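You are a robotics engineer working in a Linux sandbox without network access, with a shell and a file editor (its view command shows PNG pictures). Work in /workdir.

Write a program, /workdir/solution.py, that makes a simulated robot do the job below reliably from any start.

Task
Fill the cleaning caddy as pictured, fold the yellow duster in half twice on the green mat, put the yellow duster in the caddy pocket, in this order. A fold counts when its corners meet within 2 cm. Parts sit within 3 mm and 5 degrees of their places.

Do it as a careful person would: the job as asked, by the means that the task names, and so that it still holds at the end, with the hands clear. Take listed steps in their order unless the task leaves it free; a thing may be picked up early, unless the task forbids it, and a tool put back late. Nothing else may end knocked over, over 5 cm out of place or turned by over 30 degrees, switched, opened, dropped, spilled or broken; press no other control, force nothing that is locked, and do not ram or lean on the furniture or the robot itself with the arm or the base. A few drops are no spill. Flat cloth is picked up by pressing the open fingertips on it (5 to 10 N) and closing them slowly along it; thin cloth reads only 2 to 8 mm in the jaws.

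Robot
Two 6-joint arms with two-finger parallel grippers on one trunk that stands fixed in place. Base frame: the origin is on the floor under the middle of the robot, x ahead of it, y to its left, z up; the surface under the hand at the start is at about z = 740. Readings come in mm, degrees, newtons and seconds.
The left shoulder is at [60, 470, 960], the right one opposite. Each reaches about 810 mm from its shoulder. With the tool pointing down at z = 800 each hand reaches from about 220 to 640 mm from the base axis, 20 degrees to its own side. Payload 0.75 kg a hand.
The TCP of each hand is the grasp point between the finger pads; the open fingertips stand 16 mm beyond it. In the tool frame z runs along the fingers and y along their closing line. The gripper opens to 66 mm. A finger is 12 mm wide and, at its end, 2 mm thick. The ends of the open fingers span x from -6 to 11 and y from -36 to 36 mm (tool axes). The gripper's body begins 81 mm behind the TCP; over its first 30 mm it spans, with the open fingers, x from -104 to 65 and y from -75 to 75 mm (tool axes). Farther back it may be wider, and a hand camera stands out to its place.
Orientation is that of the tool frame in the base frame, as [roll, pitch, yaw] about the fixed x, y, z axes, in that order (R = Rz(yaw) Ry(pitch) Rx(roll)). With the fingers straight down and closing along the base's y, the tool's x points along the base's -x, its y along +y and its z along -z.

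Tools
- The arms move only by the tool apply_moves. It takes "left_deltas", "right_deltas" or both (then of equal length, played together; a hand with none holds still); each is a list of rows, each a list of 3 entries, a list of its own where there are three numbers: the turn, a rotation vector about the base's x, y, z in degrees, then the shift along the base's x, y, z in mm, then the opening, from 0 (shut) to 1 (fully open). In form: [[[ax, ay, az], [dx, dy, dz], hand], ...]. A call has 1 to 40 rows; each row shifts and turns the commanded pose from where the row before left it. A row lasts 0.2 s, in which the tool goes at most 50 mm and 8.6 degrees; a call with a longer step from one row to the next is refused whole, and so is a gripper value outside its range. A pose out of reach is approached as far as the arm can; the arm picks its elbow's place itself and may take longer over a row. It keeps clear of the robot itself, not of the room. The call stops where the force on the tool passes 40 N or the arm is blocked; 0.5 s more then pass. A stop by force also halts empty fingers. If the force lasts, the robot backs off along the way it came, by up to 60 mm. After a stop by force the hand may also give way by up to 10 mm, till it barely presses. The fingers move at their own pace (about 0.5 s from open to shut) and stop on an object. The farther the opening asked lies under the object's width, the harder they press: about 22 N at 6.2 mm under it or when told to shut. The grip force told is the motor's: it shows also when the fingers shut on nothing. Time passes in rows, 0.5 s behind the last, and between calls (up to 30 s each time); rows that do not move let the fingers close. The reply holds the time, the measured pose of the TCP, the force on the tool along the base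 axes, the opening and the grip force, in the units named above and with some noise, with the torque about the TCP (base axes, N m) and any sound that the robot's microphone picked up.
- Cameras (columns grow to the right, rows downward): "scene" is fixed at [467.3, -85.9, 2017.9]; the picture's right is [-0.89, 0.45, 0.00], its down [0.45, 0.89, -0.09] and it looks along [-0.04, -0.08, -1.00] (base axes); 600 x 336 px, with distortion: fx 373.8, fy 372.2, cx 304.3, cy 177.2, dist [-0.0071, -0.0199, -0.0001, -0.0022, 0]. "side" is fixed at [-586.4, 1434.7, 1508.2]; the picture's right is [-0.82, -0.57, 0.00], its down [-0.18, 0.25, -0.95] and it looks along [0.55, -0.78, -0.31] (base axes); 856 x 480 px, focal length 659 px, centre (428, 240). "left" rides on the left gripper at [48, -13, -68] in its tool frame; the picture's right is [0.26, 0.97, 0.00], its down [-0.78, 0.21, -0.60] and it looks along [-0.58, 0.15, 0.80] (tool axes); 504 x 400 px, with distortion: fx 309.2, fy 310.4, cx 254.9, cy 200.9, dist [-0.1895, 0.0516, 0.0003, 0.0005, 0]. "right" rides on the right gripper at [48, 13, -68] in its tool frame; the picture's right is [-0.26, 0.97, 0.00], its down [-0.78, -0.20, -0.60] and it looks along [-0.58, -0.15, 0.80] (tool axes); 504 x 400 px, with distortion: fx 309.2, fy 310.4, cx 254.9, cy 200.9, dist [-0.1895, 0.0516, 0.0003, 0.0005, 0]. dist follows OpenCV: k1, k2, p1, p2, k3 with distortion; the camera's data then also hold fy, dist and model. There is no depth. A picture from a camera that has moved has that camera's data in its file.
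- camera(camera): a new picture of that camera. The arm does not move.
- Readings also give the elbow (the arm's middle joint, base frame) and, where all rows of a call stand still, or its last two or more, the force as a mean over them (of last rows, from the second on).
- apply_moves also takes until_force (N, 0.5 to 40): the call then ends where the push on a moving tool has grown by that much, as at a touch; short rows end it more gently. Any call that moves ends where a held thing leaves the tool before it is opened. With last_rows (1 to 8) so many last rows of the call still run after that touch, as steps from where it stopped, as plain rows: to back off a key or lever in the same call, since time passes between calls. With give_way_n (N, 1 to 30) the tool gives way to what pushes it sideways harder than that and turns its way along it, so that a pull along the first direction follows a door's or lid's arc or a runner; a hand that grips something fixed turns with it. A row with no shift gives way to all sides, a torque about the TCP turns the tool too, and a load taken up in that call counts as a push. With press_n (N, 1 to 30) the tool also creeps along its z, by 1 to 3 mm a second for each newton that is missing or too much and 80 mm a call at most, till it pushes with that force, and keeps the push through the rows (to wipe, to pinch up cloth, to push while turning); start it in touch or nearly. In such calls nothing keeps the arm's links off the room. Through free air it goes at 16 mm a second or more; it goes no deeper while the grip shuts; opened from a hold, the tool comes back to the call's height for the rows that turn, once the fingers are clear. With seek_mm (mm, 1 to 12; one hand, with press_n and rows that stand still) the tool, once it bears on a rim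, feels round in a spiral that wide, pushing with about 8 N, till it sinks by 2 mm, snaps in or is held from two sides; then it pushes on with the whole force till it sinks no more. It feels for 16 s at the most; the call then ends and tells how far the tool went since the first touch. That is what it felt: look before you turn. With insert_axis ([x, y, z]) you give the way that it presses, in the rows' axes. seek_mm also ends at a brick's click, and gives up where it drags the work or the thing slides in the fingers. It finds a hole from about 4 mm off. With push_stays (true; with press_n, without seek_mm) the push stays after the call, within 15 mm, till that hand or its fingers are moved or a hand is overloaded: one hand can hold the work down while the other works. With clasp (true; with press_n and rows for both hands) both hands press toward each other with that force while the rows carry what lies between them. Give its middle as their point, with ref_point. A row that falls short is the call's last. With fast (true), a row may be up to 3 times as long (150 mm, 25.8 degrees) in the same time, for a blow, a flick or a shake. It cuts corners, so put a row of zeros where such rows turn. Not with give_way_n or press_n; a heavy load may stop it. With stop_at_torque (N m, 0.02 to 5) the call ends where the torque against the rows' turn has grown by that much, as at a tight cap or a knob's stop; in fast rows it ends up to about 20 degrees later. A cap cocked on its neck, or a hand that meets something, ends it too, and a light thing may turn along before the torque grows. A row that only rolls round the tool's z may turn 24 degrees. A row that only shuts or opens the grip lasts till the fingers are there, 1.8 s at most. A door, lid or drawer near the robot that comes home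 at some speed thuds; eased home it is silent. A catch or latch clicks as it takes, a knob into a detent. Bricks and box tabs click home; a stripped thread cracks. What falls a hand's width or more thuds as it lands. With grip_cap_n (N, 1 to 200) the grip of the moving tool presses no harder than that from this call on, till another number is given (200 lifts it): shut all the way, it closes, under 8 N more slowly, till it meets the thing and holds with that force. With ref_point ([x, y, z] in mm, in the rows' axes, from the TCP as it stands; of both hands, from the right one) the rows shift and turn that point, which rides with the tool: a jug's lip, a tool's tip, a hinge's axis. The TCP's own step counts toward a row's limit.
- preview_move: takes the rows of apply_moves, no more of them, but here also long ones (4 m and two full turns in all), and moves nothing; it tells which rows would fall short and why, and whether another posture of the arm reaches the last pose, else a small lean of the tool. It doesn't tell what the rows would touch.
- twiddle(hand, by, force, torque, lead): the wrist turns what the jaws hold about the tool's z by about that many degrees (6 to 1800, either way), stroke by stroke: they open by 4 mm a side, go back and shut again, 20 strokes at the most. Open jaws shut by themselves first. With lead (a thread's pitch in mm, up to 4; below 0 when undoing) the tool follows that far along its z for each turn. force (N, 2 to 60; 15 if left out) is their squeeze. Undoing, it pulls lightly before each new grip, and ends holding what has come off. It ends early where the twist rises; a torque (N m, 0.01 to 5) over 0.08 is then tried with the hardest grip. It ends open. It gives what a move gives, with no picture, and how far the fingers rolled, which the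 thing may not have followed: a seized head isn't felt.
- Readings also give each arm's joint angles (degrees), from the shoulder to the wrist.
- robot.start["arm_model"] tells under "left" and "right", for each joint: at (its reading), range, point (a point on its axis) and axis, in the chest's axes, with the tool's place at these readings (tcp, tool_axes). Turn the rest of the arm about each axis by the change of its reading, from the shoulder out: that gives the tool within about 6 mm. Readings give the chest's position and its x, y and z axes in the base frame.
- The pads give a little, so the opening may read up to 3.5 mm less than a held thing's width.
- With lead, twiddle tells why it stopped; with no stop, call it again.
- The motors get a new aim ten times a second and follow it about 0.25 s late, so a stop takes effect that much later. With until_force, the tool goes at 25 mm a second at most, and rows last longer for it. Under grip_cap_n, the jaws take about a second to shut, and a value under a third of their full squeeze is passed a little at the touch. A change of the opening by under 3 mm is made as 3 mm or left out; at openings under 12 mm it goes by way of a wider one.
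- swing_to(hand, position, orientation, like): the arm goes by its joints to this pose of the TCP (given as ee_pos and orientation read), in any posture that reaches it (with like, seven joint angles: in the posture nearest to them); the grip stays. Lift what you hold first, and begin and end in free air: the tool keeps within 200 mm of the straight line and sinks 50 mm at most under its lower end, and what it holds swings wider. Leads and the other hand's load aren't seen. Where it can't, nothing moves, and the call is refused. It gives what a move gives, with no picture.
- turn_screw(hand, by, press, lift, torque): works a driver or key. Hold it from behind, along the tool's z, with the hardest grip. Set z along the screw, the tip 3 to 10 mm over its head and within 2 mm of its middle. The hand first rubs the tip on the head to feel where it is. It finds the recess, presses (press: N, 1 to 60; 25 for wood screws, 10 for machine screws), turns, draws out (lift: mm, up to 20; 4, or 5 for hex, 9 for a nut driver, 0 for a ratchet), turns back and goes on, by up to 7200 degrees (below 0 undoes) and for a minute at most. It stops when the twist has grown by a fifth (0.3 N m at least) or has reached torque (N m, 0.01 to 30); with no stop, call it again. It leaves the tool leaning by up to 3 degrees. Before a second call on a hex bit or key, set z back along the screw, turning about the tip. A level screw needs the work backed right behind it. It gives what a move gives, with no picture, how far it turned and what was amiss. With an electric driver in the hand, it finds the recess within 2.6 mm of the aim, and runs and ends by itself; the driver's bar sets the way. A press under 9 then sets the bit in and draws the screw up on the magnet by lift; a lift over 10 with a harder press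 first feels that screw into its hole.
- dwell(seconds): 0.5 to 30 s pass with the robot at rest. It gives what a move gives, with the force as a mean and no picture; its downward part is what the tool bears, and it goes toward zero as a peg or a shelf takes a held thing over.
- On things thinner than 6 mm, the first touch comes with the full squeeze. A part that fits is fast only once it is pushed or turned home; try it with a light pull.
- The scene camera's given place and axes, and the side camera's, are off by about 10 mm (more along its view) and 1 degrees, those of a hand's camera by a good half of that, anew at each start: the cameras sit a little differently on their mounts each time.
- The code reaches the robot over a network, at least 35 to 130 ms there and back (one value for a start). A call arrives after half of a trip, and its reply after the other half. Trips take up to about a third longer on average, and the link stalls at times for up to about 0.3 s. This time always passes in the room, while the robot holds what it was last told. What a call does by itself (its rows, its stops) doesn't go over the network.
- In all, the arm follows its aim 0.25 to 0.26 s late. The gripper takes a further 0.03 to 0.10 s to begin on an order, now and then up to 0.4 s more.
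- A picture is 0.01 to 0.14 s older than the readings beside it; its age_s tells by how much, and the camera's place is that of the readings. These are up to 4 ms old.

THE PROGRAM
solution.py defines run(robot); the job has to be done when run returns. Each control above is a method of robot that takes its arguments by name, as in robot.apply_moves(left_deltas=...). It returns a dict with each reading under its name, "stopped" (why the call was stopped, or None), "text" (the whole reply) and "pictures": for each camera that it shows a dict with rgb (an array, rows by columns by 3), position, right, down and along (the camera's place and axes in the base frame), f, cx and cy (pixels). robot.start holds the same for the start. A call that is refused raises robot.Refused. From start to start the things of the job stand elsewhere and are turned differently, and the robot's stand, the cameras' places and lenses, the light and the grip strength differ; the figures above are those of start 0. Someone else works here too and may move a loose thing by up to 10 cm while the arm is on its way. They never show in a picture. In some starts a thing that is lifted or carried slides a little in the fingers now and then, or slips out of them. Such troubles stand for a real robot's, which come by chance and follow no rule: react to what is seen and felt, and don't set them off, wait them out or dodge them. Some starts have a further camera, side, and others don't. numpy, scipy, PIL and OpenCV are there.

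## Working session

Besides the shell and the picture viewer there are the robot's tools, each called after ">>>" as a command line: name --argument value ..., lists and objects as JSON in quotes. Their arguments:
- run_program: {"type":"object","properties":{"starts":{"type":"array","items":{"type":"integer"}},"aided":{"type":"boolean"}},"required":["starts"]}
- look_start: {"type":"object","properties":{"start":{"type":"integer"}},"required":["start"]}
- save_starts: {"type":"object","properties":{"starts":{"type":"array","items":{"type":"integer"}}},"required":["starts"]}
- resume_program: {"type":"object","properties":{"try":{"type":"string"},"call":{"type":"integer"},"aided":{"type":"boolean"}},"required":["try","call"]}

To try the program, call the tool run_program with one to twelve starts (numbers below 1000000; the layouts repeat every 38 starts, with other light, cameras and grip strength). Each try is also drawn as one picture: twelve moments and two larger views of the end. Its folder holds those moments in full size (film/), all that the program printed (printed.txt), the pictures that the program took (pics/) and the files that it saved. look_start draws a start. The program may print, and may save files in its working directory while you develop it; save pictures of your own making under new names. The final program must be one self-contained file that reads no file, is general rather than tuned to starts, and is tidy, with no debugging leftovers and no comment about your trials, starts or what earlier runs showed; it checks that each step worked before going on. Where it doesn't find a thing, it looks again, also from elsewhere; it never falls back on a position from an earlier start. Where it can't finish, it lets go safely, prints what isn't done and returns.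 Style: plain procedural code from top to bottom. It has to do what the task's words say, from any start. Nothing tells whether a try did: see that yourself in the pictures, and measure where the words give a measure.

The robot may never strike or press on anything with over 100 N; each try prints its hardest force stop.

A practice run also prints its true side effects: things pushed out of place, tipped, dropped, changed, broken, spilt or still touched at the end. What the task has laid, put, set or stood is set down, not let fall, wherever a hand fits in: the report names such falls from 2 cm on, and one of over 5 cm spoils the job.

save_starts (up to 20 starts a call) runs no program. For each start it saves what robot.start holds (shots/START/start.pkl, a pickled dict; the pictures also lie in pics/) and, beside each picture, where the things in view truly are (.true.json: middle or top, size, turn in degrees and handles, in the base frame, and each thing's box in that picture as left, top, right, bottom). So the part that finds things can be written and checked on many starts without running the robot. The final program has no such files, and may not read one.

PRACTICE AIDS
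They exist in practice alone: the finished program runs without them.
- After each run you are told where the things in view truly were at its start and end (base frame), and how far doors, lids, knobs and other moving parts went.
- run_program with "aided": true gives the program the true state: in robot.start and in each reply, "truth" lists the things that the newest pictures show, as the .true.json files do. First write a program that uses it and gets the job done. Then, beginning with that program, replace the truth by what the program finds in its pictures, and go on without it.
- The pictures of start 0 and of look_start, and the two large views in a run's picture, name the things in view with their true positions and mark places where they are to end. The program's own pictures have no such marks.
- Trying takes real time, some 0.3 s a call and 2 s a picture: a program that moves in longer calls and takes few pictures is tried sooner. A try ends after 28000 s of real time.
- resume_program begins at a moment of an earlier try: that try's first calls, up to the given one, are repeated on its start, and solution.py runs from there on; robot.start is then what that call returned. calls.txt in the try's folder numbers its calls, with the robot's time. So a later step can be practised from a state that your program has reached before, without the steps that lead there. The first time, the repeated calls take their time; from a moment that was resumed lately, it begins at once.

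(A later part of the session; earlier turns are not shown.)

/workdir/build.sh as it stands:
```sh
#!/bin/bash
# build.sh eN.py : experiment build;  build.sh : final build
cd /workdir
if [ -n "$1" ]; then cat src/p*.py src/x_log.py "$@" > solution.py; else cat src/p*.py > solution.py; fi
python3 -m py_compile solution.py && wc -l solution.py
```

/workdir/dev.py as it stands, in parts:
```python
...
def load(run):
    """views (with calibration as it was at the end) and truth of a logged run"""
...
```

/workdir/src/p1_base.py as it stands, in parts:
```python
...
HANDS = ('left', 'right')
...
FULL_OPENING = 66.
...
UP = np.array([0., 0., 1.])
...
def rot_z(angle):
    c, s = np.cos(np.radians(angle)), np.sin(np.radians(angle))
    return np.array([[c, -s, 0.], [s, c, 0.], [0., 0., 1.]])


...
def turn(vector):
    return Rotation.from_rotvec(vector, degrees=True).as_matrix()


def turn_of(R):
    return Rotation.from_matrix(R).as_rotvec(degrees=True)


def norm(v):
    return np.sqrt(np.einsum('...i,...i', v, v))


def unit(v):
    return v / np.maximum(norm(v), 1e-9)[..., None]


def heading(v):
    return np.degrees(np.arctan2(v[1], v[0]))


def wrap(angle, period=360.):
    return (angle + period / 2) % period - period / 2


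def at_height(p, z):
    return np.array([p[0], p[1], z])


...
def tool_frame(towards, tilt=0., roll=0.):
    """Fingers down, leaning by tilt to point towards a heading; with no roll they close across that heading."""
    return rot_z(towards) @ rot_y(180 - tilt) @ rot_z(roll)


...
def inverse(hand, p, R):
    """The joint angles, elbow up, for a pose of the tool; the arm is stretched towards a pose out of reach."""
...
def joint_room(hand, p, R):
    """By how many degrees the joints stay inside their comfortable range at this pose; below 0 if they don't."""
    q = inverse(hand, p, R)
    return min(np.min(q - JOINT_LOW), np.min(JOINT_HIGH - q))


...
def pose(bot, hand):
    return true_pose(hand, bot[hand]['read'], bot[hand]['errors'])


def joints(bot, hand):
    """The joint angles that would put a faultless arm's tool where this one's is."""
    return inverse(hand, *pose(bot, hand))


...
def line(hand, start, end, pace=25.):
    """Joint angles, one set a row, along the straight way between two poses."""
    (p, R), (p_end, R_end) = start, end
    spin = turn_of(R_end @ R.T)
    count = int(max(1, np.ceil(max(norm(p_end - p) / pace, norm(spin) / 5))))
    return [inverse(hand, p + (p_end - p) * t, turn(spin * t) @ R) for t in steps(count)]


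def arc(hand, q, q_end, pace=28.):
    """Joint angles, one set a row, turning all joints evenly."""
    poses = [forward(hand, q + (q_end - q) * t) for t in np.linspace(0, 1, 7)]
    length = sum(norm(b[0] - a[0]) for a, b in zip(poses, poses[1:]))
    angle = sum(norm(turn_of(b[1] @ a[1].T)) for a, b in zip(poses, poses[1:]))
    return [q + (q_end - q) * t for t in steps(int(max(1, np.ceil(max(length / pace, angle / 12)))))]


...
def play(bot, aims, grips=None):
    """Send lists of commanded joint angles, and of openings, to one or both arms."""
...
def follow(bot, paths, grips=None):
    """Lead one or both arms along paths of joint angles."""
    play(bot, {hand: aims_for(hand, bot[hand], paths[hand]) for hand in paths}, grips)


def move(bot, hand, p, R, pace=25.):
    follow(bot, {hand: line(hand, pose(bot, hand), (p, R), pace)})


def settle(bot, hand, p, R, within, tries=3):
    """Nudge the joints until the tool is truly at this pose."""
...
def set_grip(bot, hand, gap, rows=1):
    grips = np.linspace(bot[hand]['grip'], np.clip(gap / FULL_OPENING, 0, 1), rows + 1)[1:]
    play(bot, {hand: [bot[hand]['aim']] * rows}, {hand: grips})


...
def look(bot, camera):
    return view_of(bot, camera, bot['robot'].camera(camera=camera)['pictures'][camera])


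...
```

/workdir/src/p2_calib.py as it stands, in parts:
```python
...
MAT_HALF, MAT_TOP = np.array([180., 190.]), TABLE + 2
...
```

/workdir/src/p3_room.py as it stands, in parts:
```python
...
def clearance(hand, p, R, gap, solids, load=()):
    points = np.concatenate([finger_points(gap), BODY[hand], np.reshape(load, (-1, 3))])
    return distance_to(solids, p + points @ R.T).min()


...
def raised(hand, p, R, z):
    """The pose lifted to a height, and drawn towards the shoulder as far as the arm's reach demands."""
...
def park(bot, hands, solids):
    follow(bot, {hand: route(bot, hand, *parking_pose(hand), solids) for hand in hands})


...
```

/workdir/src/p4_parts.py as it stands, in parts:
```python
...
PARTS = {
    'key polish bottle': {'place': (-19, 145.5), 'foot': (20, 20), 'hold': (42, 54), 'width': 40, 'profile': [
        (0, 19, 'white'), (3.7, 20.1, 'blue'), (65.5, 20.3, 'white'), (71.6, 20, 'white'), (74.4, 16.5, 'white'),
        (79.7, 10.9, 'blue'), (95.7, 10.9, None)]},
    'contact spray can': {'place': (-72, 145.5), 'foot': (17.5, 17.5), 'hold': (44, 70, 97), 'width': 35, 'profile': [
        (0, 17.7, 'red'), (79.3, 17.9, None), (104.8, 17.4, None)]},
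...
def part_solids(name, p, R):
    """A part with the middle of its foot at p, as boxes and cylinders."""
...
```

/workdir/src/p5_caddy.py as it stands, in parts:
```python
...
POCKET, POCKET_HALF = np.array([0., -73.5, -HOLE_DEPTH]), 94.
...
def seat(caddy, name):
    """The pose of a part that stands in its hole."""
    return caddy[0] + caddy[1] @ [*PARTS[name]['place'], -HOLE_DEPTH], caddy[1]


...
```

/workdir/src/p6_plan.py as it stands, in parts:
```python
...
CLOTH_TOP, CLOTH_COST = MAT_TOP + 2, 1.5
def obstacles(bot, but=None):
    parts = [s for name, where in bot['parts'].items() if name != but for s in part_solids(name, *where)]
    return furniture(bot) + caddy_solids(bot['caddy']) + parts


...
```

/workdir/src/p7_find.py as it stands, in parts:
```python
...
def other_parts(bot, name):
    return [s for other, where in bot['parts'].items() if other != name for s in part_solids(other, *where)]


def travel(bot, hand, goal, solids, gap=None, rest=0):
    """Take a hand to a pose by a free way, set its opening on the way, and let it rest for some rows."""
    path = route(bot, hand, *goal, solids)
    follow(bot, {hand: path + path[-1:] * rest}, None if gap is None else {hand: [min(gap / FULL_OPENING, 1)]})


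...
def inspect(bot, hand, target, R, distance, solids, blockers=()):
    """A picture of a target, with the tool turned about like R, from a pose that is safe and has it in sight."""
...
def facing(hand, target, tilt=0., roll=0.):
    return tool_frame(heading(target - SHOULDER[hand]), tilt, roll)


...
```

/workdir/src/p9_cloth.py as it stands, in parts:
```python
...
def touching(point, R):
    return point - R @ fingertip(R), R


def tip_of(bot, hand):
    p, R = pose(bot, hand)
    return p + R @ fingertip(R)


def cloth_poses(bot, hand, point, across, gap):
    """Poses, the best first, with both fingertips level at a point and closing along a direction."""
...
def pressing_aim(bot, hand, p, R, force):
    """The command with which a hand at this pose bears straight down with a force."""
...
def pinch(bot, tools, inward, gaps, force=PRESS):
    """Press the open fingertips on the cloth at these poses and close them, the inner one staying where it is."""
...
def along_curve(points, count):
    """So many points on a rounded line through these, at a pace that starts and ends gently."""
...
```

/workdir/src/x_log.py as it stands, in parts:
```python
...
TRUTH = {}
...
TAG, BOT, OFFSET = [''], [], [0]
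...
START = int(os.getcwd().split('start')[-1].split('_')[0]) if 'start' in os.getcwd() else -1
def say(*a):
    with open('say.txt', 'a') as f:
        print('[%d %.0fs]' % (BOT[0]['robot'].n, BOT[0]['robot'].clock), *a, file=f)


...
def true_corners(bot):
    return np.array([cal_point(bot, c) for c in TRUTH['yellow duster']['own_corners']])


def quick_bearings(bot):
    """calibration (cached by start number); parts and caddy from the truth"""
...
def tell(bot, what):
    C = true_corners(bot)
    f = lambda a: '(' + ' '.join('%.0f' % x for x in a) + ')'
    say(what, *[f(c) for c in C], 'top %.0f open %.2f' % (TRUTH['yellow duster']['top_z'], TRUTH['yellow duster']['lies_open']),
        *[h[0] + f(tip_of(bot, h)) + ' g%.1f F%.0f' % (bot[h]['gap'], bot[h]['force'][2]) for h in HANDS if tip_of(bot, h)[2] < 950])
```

```bash
cd /workdir && cat src/p8_handle.py
```

```text
# ---------------------------------------------------------------- handling the parts

# Stages on the way into a hole: the share of the lean that is left and the low edge's offset, both along
# the foot's x and y, and that edge's height over the rim.
ROUND_ENTRY = [((0, 1), (0, -2), 6), ((0, 1), (0, -2), -2), ((0, 1), (0, 1.2), -3.2), ((0, 1), (0, 1.2), -6),
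               ((0, .4), (0, .4), -8), ((0, 0), (0, 0), -10)]
BOX_ENTRY = [((1, 1), (-4, -2.2), 6), ((1, 1), (-4, -2.2), -2), ((1, 1), (-2, 1), -2.8), ((1, .4), (0, .6), -5),
             ((1, 0), (2, 0), -6), ((.3, 0), (2, 0), -7.5), ((0, 0), (0, 0), -10)]


def above(bot, hand, tool, gap):
    """The nearest pose over this one at which the hand and its load are well clear of everything."""
    for rise in range(30, 200, 15):
        higher = raised(hand, *tool, tool[0][2] + rise)
        if clearance(hand, *higher, gap, obstacles(bot), bot[hand]['load']) > 22:
            break
    return higher


def withdraw(bot, hand):
    """Lift a hand, gently and straight up at first."""
    here = pose(bot, hand)
    first, last = raised(hand, *here, here[0][2] + 24), above(bot, hand, here, bot[hand]['gap'])
    follow(bot, {hand: line(hand, here, first, 6) + line(hand, first, last, 16) + [inverse(hand, *last)] * 2})


def note_hold(bot, hand, name, held):
    """Note a part's pose in the hand; its load includes room for the part to slide down."""
    points = held[0] + part_points(name) @ held[1].T
    bot[hand].update(holds=name, held=held, load=np.concatenate([points, points - 12 * pose(bot, hand)[1][2]]))


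def note_release(bot, hand):
    bot['last seen'][bot[hand]['holds']] = pose(bot, hand)[0]
    bot[hand].update(holds=None, load=())


def is_gripping(arm):
    return arm['gap'] > max(arm['width'] - 22, 4) and arm['squeeze'] > 2


def in_tool_frame(view):
    return {**view, 'p': view['mount'][0], 'R': view['mount'][1], 'open': np.ones_like(view['rgb'][..., 0])}


def marks_on(name, view, held):
    """A gripped part's exact pose in the hand, and the points on its edges that a picture shows, with their directions.

    A soft part is flattened between the pads.
    """
    part, view = PARTS[name], in_tool_frame(view)
    scale = np.array([1, (view['gap'] + 2) / part['width'] if 'soft' in part else 1, 1])
    points, along = part_edges(part, (view['p'] - held[0]) @ held[1] / scale)
    points, along = held[0] + points * scale @ held[1].T, unit(along * scale) @ held[1].T
    shown = ~meets_fingers(view['p'], points - view['p'], view['gap'], 0)
    points, along = points[shown], along[shown]
    change = fit_pose([view], lambda eye: (points, along), np.zeros(3), np.eye(3), np.array([.6, 1.2, .5, .6, .3, .6]), (8, 5, 3))[:2]
    points, along, held = change[0] + points @ change[1].T, along @ change[1].T, compose(change, held)
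    pixels, _, good, _ = measure_edges(view, points, along, 5, ())
    points = view['p'] + unit(rays(view, pixels) @ view['R'].T) * norm(points - view['p'])[:, None]
    return held, ((points[good] - held[0]) @ held[1], along[good] @ held[1])


def mark_hold(bot, hand):
    held, bot[hand]['marks'] = marks_on(bot[hand]['holds'], look(bot, hand), bot[hand]['held'])
    say('   marks', len(bot[hand]['marks'][0]), held[0] - bot[hand]['held'][0], turn_of(held[1] @ bot[hand]['held'][1].T))  # DEV
    note_hold(bot, hand, bot[hand]['holds'], held)


def fit_hold(marks, views, held, sunk=0.):
    """How well pictures bear out a part in the hand, from 0 to 1, and its pose there.

    It can slide between the pads and swing about them. So much of its foot is hidden.
    """
    centre, shown, best = invert(held)[0], marks[0][:, 2] > sunk - 3, (0, held)
    edges, views = (marks[0][shown] - centre, marks[1][shown]), [in_tool_frame(view) for view in views]
    guesses = [(0, 0, 4), (0, 0, 9), (0, 0, 16)] + [(slide, swing, 12) for swing in (0, -5, 5, -11, 11, -20, 20, -32, 32)
                                                    for slide in (0, -4, 4, -8, -13, -20)][1:]
    for count, (slide, swing, reach) in enumerate(guesses):
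        R = rot_y(swing) @ held[1]
        reaches = [reach] + [r for r in (11, 7, 4, 3, 2) if r < reach]
        p, R, _, share = fit_pose(views, lambda eye: edges, R[:, 2] * slide, R, np.array([3, .3, 3, .3, 4, .3]), reaches)
        foot = p - R @ centre
        best = max(best, (share - min(.006 * norm(foot - held[0]), .08), (foot, R)), key=lambda fit: fit[0])
        if best[0] > (.85 if count < 8 else .75):
            break
    return best


def check_hold(bot, hand, views, sunk=0.):
    """Update how the part sits in the hand: from all these pictures if they agree, else from the last."""
    arm = bot[hand]
    if not is_gripping(arm):
        raise Trouble(f'the {arm["holds"]} is not in the hand')
    share, held = fit_hold(arm['marks'], views[-1:], arm['held'], sunk)
    if len(views) > 1:
        joint = fit_hold(arm['marks'], views, arm['held'], sunk)
        share, held = joint if joint[0] > share - .08 else (share, held)
    say('   held', arm['holds'], 'gap %.1f' % arm['gap'], held[0] - arm['held'][0], turn_of(held[1] @ arm['held'][1].T), 'share %.2f' % share)  # DEV
    if share > .45:
        note_hold(bot, hand, arm['holds'], held)


def centred(name, held):
    """A part's pose once the pads have pushed it into the middle and squared it up with themselves."""
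    p, R = held
    axis = unit(R[:, 2] * [1, 0, 1])
    across = np.array([0., 1., 0.])
    square = np.c_[np.cross(across, axis), across, axis]
    turns = [square @ rot_z(angle) for angle in (0, 90, 180, 270)]
    R_new = max(turns, key=lambda t: np.trace(t.T @ R)) if 'size' in PARTS[name] else square
    height = -p @ R[:, 2]
    return (p + R[:, 2] * height) * [1, 0, 1] - axis * height, R_new


def look_closely(bot, hand, name, R):
    """Bring a part's pose up to date from a near picture; it may have been moved a little, or be gone."""
    old = bot['parts'][name]
    middle = middle_of(name, old)
    view = inspect(bot, hand, middle, R, 175, obstacles(bot), other_parts(bot, name))
    share, bot['parts'][name] = pin_down(bot, name, [view], old)
    if share < .7 and not seek_part(bot, name, [view], middle[:2] - 130, middle[:2] + 130,
                                    standing_turns(name) if is_standing(old) else lying_turns(name)) and share < .5:
        bot['last seen'][name] = middle
        del bot['parts'][name]
    if name not in bot['parts'] or norm(middle_of(name, bot['parts'][name]) - middle) > 25:
        raise Trouble(f'the {name} is not where it was')


def pick_up(bot, hand, name, grip, tool):
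    """Take a part with this grip, from about this pose of the tool."""
    TAG[0] = 'pick ' + name  # DEV
    look_closely(bot, hand, name, tool[1])
    tool = best_reach(hand, name, bot['parts'][name], grip['at'], grip['gap'], obstacles(bot, name))[1]
    if tool is None:
        raise Trouble(f'the {name} has to be taken in another way')
    travel(bot, hand, above(bot, hand, tool, grip['gap']), obstacles(bot), gap=grip['gap'])
    near = raised(hand, *tool, tool[0][2] + 24)
    follow(bot, {hand: line(hand, pose(bot, hand), near, 16) + line(hand, near, tool, 6)})
    say('   first', pose(bot, hand)[0] - tool[0])  # DEV
    settle(bot, hand, *tool, 3)
    say('   grip', hand, name, 'tilt %.0f' % np.degrees(np.arccos(-tool[1][2, 2])), grip['at'][0], 'off', pose(bot, hand)[0] - tool[0])  # DEV
    bot[hand]['width'] = grip['width']
    set_grip(bot, hand, grip['width'], 3)
    set_grip(bot, hand, 0, 2)
    note_hold(bot, hand, name, centred(name, compose(invert(pose(bot, hand)), bot['parts'].pop(name))))
    if not is_gripping(bot[hand]):
        raise Trouble(f'the fingers missed the {name}')
    mark_hold(bot, hand)
    withdraw(bot, hand)


def tool_for(bot, hand, where):
    """The tool's best pose for having the held part at a pose, or None."""
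    arm, end = bot[hand], (where[0] + 4 * UP, where[1])
    return best_reach(hand, arm['holds'], end, invert(arm['held']), arm['width'] + ROOM_TO_LET_GO, obstacles(bot))[1]


def aligned(bot, hand, where):
    """The tool's pose, turned as little as can be, for having the held part at a pose."""
    M = where[1].T @ pose(bot, hand)[1] @ bot[hand]['held'][1]
    angle = np.degrees(np.arctan2(M[1, 0] - M[0, 1], M[0, 0] + M[1, 1]))
    spin = rot_z(180 * np.round(angle / 180) if 'size' in PARTS[bot[hand]['holds']] else angle)
    return compose((where[0], where[1] @ spin), invert(bot[hand]['held']))


def carry_over(bot, hand, where):
    """Carry the held part to well above a pose, and see that it still sits fit to go there; gives the picture."""
    for _ in range(3):
        tool = tool_for(bot, hand, where)
        if tool is None:
            break
        travel(bot, hand, above(bot, hand, tool, bot[hand]['gap']), obstacles(bot), rest=2)
        view = look(bot, hand)
        check_hold(bot, hand, [view])
        p, R = aligned(bot, hand, (where[0] + 4 * UP, where[1]))
        cost = strain(hand, p, R) + crowding(hand, p, R, bot[hand]['gap'] + ROOM_TO_LET_GO, obstacles(bot))
        if norm((p - tool[0])[:2]) < 12 and cost < np.inf:
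            return view
    raise Trouble(f'the {bot[hand]["holds"]} cannot be put there as it is held')


def hover(bot, hand, where, height):
    """Lower the held part to some height over a pose, and take a picture there."""
    path = line(hand, pose(bot, hand), aligned(bot, hand, (where[0] + height * UP, where[1])), 10)
    follow(bot, {hand: path + path[-1:] * 2})
    return look(bot, hand)


def let_go(bot, hand, where, room):
    arm, name = bot[hand], bot[hand]['holds']
    note_release(bot, hand)
    bot['parts'][name] = where
    arm['grip'] = (arm['gap'] - 3) / FULL_OPENING
    set_grip(bot, hand, room + (arm['width'] if 'soft' in PARTS[name] else arm['gap'] + 1), 3)
    withdraw(bot, hand)


def set_down(bot, hand, where):
    TAG[0] = 'set ' + bot[hand]['holds']  # DEV
    views = [carry_over(bot, hand, where), hover(bot, hand, where, 18)]
    check_hold(bot, hand, views)
    p, R = aligned(bot, hand, where)
    follow(bot, {hand: line(hand, pose(bot, hand), (p + 6 * UP, R), 5) + line(hand, (p + 6 * UP, R), (p - UP, R), 2)})
    say('   set', where[0], 'off', pose(bot, hand)[0] - p, bot[hand]['force'])  # DEV
    let_go(bot, hand, where, ROOM_TO_GRIP)


def way_in(bot, rim):
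    """Poses of the right tool that ease its part into a hole, from an upright pose at the rim.

    It comes down leaning, with the low edge or corner of its foot well inside the hole, slides on till that
    meets the wall, and straightens up.
    """
    arm, best = bot['right'], (-np.inf, None)
    part, solids = PARTS[arm['holds']], other_parts(bot, arm['holds'])
    points = arm['held'][0] + part_points(arm['holds']) @ arm['held'][1].T
    slopes = np.degrees(np.arcsin(np.minimum(np.array([6., 2.3]) / part['foot'], .19)))
    for side in [(-1, -1), (-1, 1), (1, -1), (1, 1)] if 'size' in part else [rot_z(a)[:2, 0] for a in range(0, 360, 30)]:
        frame, signs = (rim[1], np.array(side)) if 'size' in part else (rim[1] @ rot_z(heading(side) - 90), np.array([0, 1]))
        low, poses = np.r_[signs * part['foot'], 0], []
        for shares, ahead, up in BOX_ENTRY if 'size' in part else ROUND_ENTRY:
            pitch, roll = signs * slopes * shares
            lean = frame @ rot_y(pitch) @ turn([-roll, 0, 0])
            foot = rim[0] + frame @ (low + np.r_[signs * ahead, up]) - lean @ low
            poses.append(compose((foot, lean @ frame.T @ rim[1]), invert(arm['held'])))
        free = min(clearance('right', *tool, arm['gap'], solids, points) for tool in poses[:4])
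        towards_camera = unit(frame @ low) @ poses[-1][1][:, 0]
        merit = min(free, 10) + min(joint_room('right', *poses[0]), 6) + (2 * towards_camera if 'size' in part else abs(towards_camera))
        best = max(best, (merit, poses), key=lambda option: option[0])
    return best[1]


def enter(bot, offset):
    """Try to get the right hand's part down into its hole, aiming off by an offset; tells whether it went in."""
    arm, home = bot['right'], seat(bot['caddy'], bot['right']['holds'])
    p, R = aligned(bot, 'right', home)
    over, *below = way_in(bot, compose((p + HOLE_DEPTH * UP + offset, R), arm['held']))
    move(bot, 'right', *over, 4)
    bias = (pose(bot, 'right')[0] - over[0]) * [.4, .4, 0]
    log = [pose(bot, 'right')[0] - over[0]]  # DEV
    for goal, turned in below:
        move(bot, 'right', goal - bias, turned, 1.5)
        log.append(np.r_[pose(bot, 'right')[0] - goal, arm['force'][2]])  # DEV
        if pose(bot, 'right')[0][2] - goal[2] + arm['force'][2] / 4 > 3.6:
            say('   STUCK', offset[:2], *log)  # DEV
            return False
    say('   IN', offset[:2], *log)  # DEV
    fingertips = np.min(finger_points(arm['gap']) @ R[2])
    move(bot, 'right', at_height((p + offset + pose(bot, 'right')[0]) / 2, max(p[2] - 1, home[0][2] + HOLE_DEPTH + 1 - fingertips)), R, 3)
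    say('   down', pose(bot, 'right')[0] - p, arm['force'])  # DEV
    check_hold(bot, 'right', [look(bot, 'right')], HOLE_DEPTH + 3)
    return is_seated(compose(pose(bot, 'right'), arm['held']), home, 7)


def is_seated(where, home, within):
    say('   seated?', where[0] - home[0], 'tilt %.1f' % np.degrees(np.arccos(min(1, where[1][:, 2] @ home[1][:, 2]))))  # DEV
    return norm(where[0] - home[0]) < within and where[1][:, 2] @ home[1][:, 2] > np.cos(np.radians(within))


def is_in_its_hole(bot, name):
    """Look at a part's hole, if need be from two more sides."""
    home, blockers = seat(bot['caddy'], name), other_parts(bot, name) + caddy_solids(bot['caddy'])
    target = middle_of(name, home) + 15 * UP
    for roll in (None, -50, 50):
        view = look(bot, 'right') if roll is None else inspect(
            bot, 'right', target, facing('right', target, 0, roll), 190, obstacles(bot), other_parts(bot, name))
        p, R, in_sight, share = fit_part(name, [view], *home, blockers, [2, 2, 2, 1, 1, 1], (10, 7, 4, 2))
        say('   check', name, 'n %d share %.2f' % (in_sight, share))  # DEV
        if in_sight > 20 and share > .55 and is_seated((p, R), home, 6):
            return True
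    return False


def insert(bot):
    """Put the right hand's part into its hole, with new pictures for each try."""
    name = bot['right']['holds']
    TAG[0] = 'insert ' + name  # DEV
    for attempt in range(8):
        views = [carry_over(bot, 'right', seat(bot['caddy'], name))]
        if not check_caddy(bot, views[0]) and attempt % 3 == 0 or attempt == 4:
            find_caddy(bot)
            continue
        views.append(hover(bot, 'right', seat(bot['caddy'], name), HOLE_DEPTH + 13))
        check_hold(bot, 'right', views)
        check_caddy(bot, views[1])
        if enter(bot, rot_z(137 * attempt)[:, 0] * 1.5 * (attempt > 1)):
            let_go(bot, 'right', seat(bot['caddy'], name), ROOM_TO_LET_GO)
            say('   END', name, truth_of(name))  # DEV
            if not is_in_its_hole(bot, name):
                del bot['parts'][name]
                raise Trouble(f'the {name} is not in its hole')
            bot['filled'].append(name)
            return
        withdraw(bot, 'right')
    raise Trouble(f'the {name} does not go into its hole')


def advance(bot, name):
    """Take a part to its hole, or if the right hand can't do that well, to a place from which it can."""
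    if name not in bot['parts']:
        find_again(bot, name)
    start = bot['parts'][name]
    cost, grip, tool, _ = plan_carry(bot, 'right', name, start, [(0, seat(bot['caddy'], name))], {})
    hand, end = 'right', None
    for lying in (False, True):
        if cost > (1e3 if lying else 5):
            ends = meeting_places(bot, name, lying)
            for carrier in HANDS:
                plan = plan_carry(bot, carrier, name, start, ends, {})
                if plan[0] + 1 < cost:
                    hand, (cost, grip, tool, end) = carrier, plan
    if grip is None:
        raise Trouble(f'there is no way to take the {name}')
    pick_up(bot, hand, name, grip, tool)
    if end is None:
        insert(bot)
    else:
        set_down(bot, hand, end)


def put_aside(bot, hand):
    """Set a part down on a free place: upright if its hold allows, else lying."""
    for lying in (False, True):
        for _, where in meeting_places(bot, bot[hand]['holds'], lying):
            if tool_for(bot, hand, where):
                make_way(bot, hand, obstacles(bot))
                return set_down(bot, hand, where)
    raise Trouble(f'there is no place for the {bot[hand]["holds"]}')


def empty_hands(bot):
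    """After a mishap: lift the hands clear, and set down what they still hold."""
    for hand in HANDS:
        if bot[hand]['holds'] and not is_gripping(bot[hand]):
            note_release(bot, hand)
        if not bot[hand]['holds']:
            set_grip(bot, hand, max(bot[hand]['gap'], bot[hand]['width']) + ROOM_TO_LET_GO)
        if clearance(hand, *pose(bot, hand), bot[hand]['gap'], obstacles(bot) + unexplored(bot), bot[hand]['load']) < 10:
            withdraw(bot, hand)
        if bot[hand]['holds']:
            put_aside(bot, hand)


def stow(bot, name):
    """Get a part into its hole, whatever mishaps there are on the way; tells whether that worked."""
    say('==', name)  # DEV
    mishap = False
    for _ in range(12):
        try:
            if mishap:
                empty_hands(bot)
            advance(bot, name)
            mishap = False
        except Trouble as trouble:
            print(f'{trouble}; trying again')
            say('TROUBLE', trouble)  # DEV
            mishap = True
        if name in bot['filled']:
            return True
    return False
```

```bash
cd /workdir && cat > e6.py <<'EOF'
STARTS = [25, 63, 101, 139, 6, 44, 82, 120, 24, 62, 100, 138]
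#        inset, gap, lean
FIRST = [(25, 40, 0), (25, 56, 25), (45, 40, 25), (12, 40, 25)] * 3
#          share from the open corner, out, gap, lean, smooth
SECOND = [(.4, 8, 50, 0, 1), (.4, 8, 60, 0, 1), (.4, 8, 50, 20, 1), (.3, 8, 50, 0, 1),
          (.4, 8, 60, 0, 1), (.4, 8, 50, 20, 1), (.3, 8, 50, 0, 1), (.4, 8, 50, 0, 1),
          (.4, 8, 50, 20, 1), (.3, 8, 50, 0, 1), (.4, 8, 50, 0, 1), (.4, 8, 60, 0, 1)]
#       side, share, out, gap
THIRD = [('open', .35, 10, 60), ('spine', .5, 10, 60), ('corner', 0, 10, 60)] * 4


def carry_path(hand, a, Ra, b, Rb, shape, count, t0=.15, t1=.75):
    pts = along_curve([a + (b - a) * [s, s, 0] + [0, 0, z] for s, z in shape] + [b], count)
    return [inverse(hand, *touching(p, turn(turn_of(Rb @ Ra.T) * np.clip((i / count - t0) / (t1 - t0), 0, 1)) @ Ra)) for i, p in enumerate(pts)]


def leaned(bot, hand, point, R, towards, lean, gap=20):
    """the tool at a point, its back leaning towards a direction as far as it can up to lean"""
    for angle in range(lean, -46, -5):
        Rl = turn(np.cross(UP, towards) * angle) @ R
        if joint_room(hand, *touching(point, Rl)) > 3 and clearance(hand, *touching(point + 12 * UP, Rl), gap, obstacles(bot)) > 5:
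            break
    say('   lean', hand, angle)
    return Rl


def level_pose(bot, hand, point, across, gap, like):
    """a level pose closing along across, turned like the present one"""
    poses = cloth_poses(bot, hand, point, across, gap)
    same = [t for t in poses if t[1][:, 1] @ like > 0]
    return (same or poses)[0]


def smooth(bot, hand, start, outward, force=3.5, length=50):
    p, R = level_pose(bot, hand, start + outward * 7, outward, 60, pose(bot, hand)[1][:, 1])
    set_grip(bot, hand, 14)
    move(bot, hand, p + 25 * UP, R, 10)
    move(bot, hand, p + 4 * UP, R, 6)
    settle(bot, hand, p + 4 * UP, R, 1.5)
    stages = [(0, 0), (0, .5), (0, 1), (0, 1)] + [(t, 1) for t in np.linspace(0, 1, 8)[1:]] + [(1, 1), (1, .4), (1, 0)]
    play(bot, {hand: [pressing_aim(bot, hand, p + outward * length * t / 2, R, share * force) for t, share in stages]},
         {hand: [(14 + length * t) / FULL_OPENING for t, _ in stages]})
    tell(bot, 'swept')
    move(bot, hand, *raised(hand, *pose(bot, hand), p[2] + 60), 8)


def result(bot, label):
    C = true_corners(bot)
    say(label, *[(c - C[0]).round() for c in C[1:]], 'max %.0f' % max(norm(a - b) for a in C for b in C), 'top', TRUTH['yellow duster']['top_z'])


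def experiment(bot):
    quick_bearings(bot)
    TAG[0] = 'yellow duster 1'
    inset, gap, lean = FIRST[STARTS.index(START)]
    say('first', inset, gap, lean)
    look(bot, 'scene')
    C0 = true_corners(bot)
    u, v = unit(at_height(C0[3] + C0[2] - C0[0] - C0[1], 0)), unit(at_height(C0[0] + C0[3] - C0[1] - C0[2], 0))
    points = {'left': (C0[0] + C0[3]) / 2 - v * inset, 'right': (C0[1] + C0[2]) / 2 + v * inset}
    tools = {h: cloth_poses(bot, h, at_height(points[h], CLOTH_TOP), u, gap)[0] for h in HANDS}
    for h in HANDS:
        travel(bot, h, raised(h, *tools[h], tools[h][0][2] + 40), obstacles(bot), gap=gap)
    pinch(bot, tools, {h: 0 * u for h in HANDS}, {h: gap for h in HANDS})
    tell(bot, 'closed')
    for h in HANDS:
        look(bot, h)
    L = 141 - gap / 2
    spine = max(345, bot['mat'][0] - 140)
    back = (spine + gap / 2 - C0.mean(0)[0]) / u[0]
    ups, downs = {}, {}
    for h in HANDS:
        a, R = tip_of(bot, h), tools[h][1]
        top = at_height(points[h] + u * (back + L + 35), MAT_TOP + L + 22)
        Rt = level_pose(bot, h, top, u, 20, R[:, 1])[1]
        ups[h] = carry_path(h, a, R, top, Rt, [(0, 0), (0, L)], 24)
        goal = at_height(points[h] + u * back, MAT_TOP + 11)
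        Rb = leaned(bot, h, goal, level_pose(bot, h, goal, u, 20, R[:, 1])[1], -u, lean)
        downs[h] = carry_path(h, top, Rt, goal, Rb, [(0, 0), (.15, -28), (.35, -48), (.9, -L - 8)], 28, .4, .9)
    follow(bot, {h: ups[h] + ups[h][-1:] * 3 for h in HANDS})
    tell(bot, 'hang')
    look(bot, 'scene')
    for h in HANDS:
        look(bot, h)
    follow(bot, {h: downs[h] + downs[h][-1:] * 2 for h in HANDS})
    tell(bot, 'there')
    follow(bot, {h: downs[h][-1:] * 2 for h in HANDS}, {h: [.25, .4] for h in HANDS})
    follow(bot, {h: line(h, pose(bot, h), (pose(bot, h)[0] + 70 * UP - u * 15, pose(bot, h)[1]), 8) for h in HANDS})
    tell(bot, 'up')
    C = true_corners(bot)
    say('RESULT', (C[3] - C[0]).round(), (C[2] - C[1]).round(), 'top', TRUTH['yellow duster']['top_z'])
    park(bot, ['left'], obstacles(bot))
    target = at_height(C.mean(0), CLOTH_TOP) - u * 70
    inspect(bot, 'right', target, facing('right', target), 300, obstacles(bot))

    TAG[0] = 'yellow duster 2'
    share, out, gap, lean, smoothing = SECOND[STARTS.index(START)]
    say('second', share, out, gap, lean)
    C = true_corners(bot)
    left, right = (C[0] + C[3]) / 2, (C[1] + C[2]) / 2
    v = unit(at_height(left - right, 0))
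    u = -np.cross(v, UP)  # towards the spine
    edge = right + u * 138 * share - v * abs((C[2] - C[1]) @ v) / 2
    tool = cloth_poses(bot, 'right', at_height(edge - v * (out - gap / 2), CLOTH_TOP), v, gap)[0]
    travel(bot, 'right', raised('right', *tool, tool[0][2] + 40), obstacles(bot), gap=gap)
    pinch(bot, {'right': tool}, {'right': v}, {'right': gap})
    tell(bot, 'closed2')
    look(bot, 'right')
    a, R = tip_of(bot, 'right'), pose(bot, 'right')[1]
    drag = max(0, left[1] - min(10, bot['mat'][1] + 30))
    apex = at_height(left + u * 138 * share - v * (drag + 183), 850)
    Rb = tool_frame(heading(R[:, 1]) - 90)
    move(bot, 'right', *touching(a + 40 * UP, R), 8)
    move(bot, 'right', *touching(apex, Rb), 8)
    tell(bot, 'apex2')
    look(bot, 'right')
    C = true_corners(bot)
    left = (C[0] + C[3]) / 2
    goal = at_height(left + u * 138 * share - v * (gap - out), 757)
    Rl = leaned(bot, 'right', goal, level_pose(bot, 'right', goal, v, 20, R[:, 1])[1], v, lean)
    a = tip_of(bot, 'right')
    path = carry_path('right', a, Rb, goal, Rl, [(0, 0), (.2, -5), (.85, 764 - a[2])], 24)
    follow(bot, {'right': path + path[-1:] * 2})
    tell(bot, 'there2')
    look(bot, 'right')
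    set_grip(bot, 'right', 30, 2)
    p, R = pose(bot, 'right')
    move(bot, 'right', *raised('right', p + v * 10, R, p[2] + 60), 8)
    tell(bot, 'up2')
    result(bot, 'RESULT2')
    look(bot, 'right')
    smooth(bot, 'right', at_height(goal - v * 28, MAT_TOP + 7), v)
    result(bot, 'SMOOTHED')
    C = true_corners(bot)
    target = at_height(C[0], CLOTH_TOP) + u * 70 - v * 70
    inspect(bot, 'right', target, facing('right', target), 230, obstacles(bot))

    TAG[0] = 'yellow duster 3'
    side, share, out, gap = THIRD[STARTS.index(START)]
    say('third', side, share, out, gap)
    C = true_corners(bot)
    corner = C.mean(0)
    corner = corner + v * np.max((C - corner) @ v)
    centre = corner + u * 70 - v * 70
    edge, outward = {'open': (corner + u * 138 * share, v), 'spine': (centre - v * 68, -v), 'corner': (corner, unit(v - u))}[side]
    tool = cloth_poses(bot, 'right', at_height(edge + outward * (out - gap / 2), MAT_TOP + 4), outward, gap)[0]
    tool = touching(at_height(edge + outward * (out - gap / 2), MAT_TOP + 4), turn(np.cross(UP, outward) * 6) @ tool[1])
    travel(bot, 'right', raised('right', *tool, tool[0][2] + 40), obstacles(bot), gap=gap)
    pinch(bot, {'right': tool}, {'right': -outward}, {'right': gap})
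    tell(bot, 'closed3')
    look(bot, 'right')
    a, R = tip_of(bot, 'right'), pose(bot, 'right')[1]
    L = (200 if side == 'corner' else 141) - (gap - out)
    sign = np.sign(R[:, 1] @ outward)
    pocket = bot['caddy'][0] + bot['caddy'][1] @ POCKET
    options = []
    for k in range(4):
        spin = wrap(heading(bot['caddy'][1][:, 0]) + 90 * k - heading(u))
        goal = at_height(pocket + rot_z(spin) @ (a - centre), pocket[2] + 14)
        o = rot_z(spin) @ outward
        top = at_height(goal - o * (L + 15), pocket[2] + L + 45)
        for t in cloth_poses(bot, 'right', goal, o, 30)[:40]:
            if t[1][:, 1] @ o * sign > 0 and joint_room('right', *touching(top, t[1])) > 2:
                free = clearance('right', *t, 30, other_parts(bot, '') + [s for n in PARTS for s in part_solids(n, *seat(bot['caddy'], n))])
                options.append((abs(inverse('right', *t)[5] - joints(bot, 'right')[5]) + 500 * (free < 10), k, goal, top, t[1], o))
                break
    _, k, goal, top, Rb, o = min(options, key=lambda x: x[0])
    say('options', [round(x[0]) for x in options], k, goal, top)
    high = touching(at_height(a - outward * L * .5, top[2] + 10), tool_frame(heading(R[:, 1]) - 90))
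    follow(bot, {'right': line('right', pose(bot, 'right'), high, 8)})
    tell(bot, 'hang3')
    path = arc('right', joints(bot, 'right'), inverse('right', *touching(top + 10 * UP, Rb)), 12)
    follow(bot, {'right': path + path[-1:] * 4})
    tell(bot, 'over')
    look(bot, 'right')
    path = carry_path('right', top + 10 * UP, Rb, goal, Rb, [(0, 0), (0, -48), (.15, -62), (.35, -80), (.9, -L - 38)], 30)
    follow(bot, {'right': path + path[-1:] * 2})
    tell(bot, 'there3')
    set_grip(bot, 'right', 40, 3)
    p, R = pose(bot, 'right')
    move(bot, 'right', *raised('right', p, R, p[2] + 70), 8)
    result(bot, 'RESULT3')
    inspect(bot, 'right', pocket, facing('right', pocket), 260, obstacles(bot))
    result(bot, 'END')
EOF
./build.sh e6.py && python3 -c "
import json;d=json.load(open('shots/0/pics/000_scene.true.json'));print([t for t in (d if isinstance(d,list) else d['things']) if 'duster' in t['name']])" 2>&1 | cut -c1-900; ls shots/0 shots/0/pics
```

```text
2010 solution.py
[{'name': 'yellow duster', 'centre': [414.0, -217.0, 743.0], 'corners': [[252.0, -90.0, 743.0], [285.0, -369.0, 744.0], [567.0, -340.0, 743.0], [534.0, -61.0, 743.0]], 'top_z': 745.0, 'own_corners': [[252.0, -90.0, 743.0], [285.0, -369.0, 744.0], [567.0, -340.0, 743.0], [534.0, -61.0, 743.0]], 'lies_open': 1.0, 'box': [246, 109, 361, 219]}]
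shots/0:
pics
start.pkl

shots/0/pics:
000_left.json
000_left.png
000_left.true.json
000_right.json
000_right.png
000_right.true.json
000_scene.json
000_scene.png
000_scene.true.json
000_side.json
000_side.png
000_side.true.json
```

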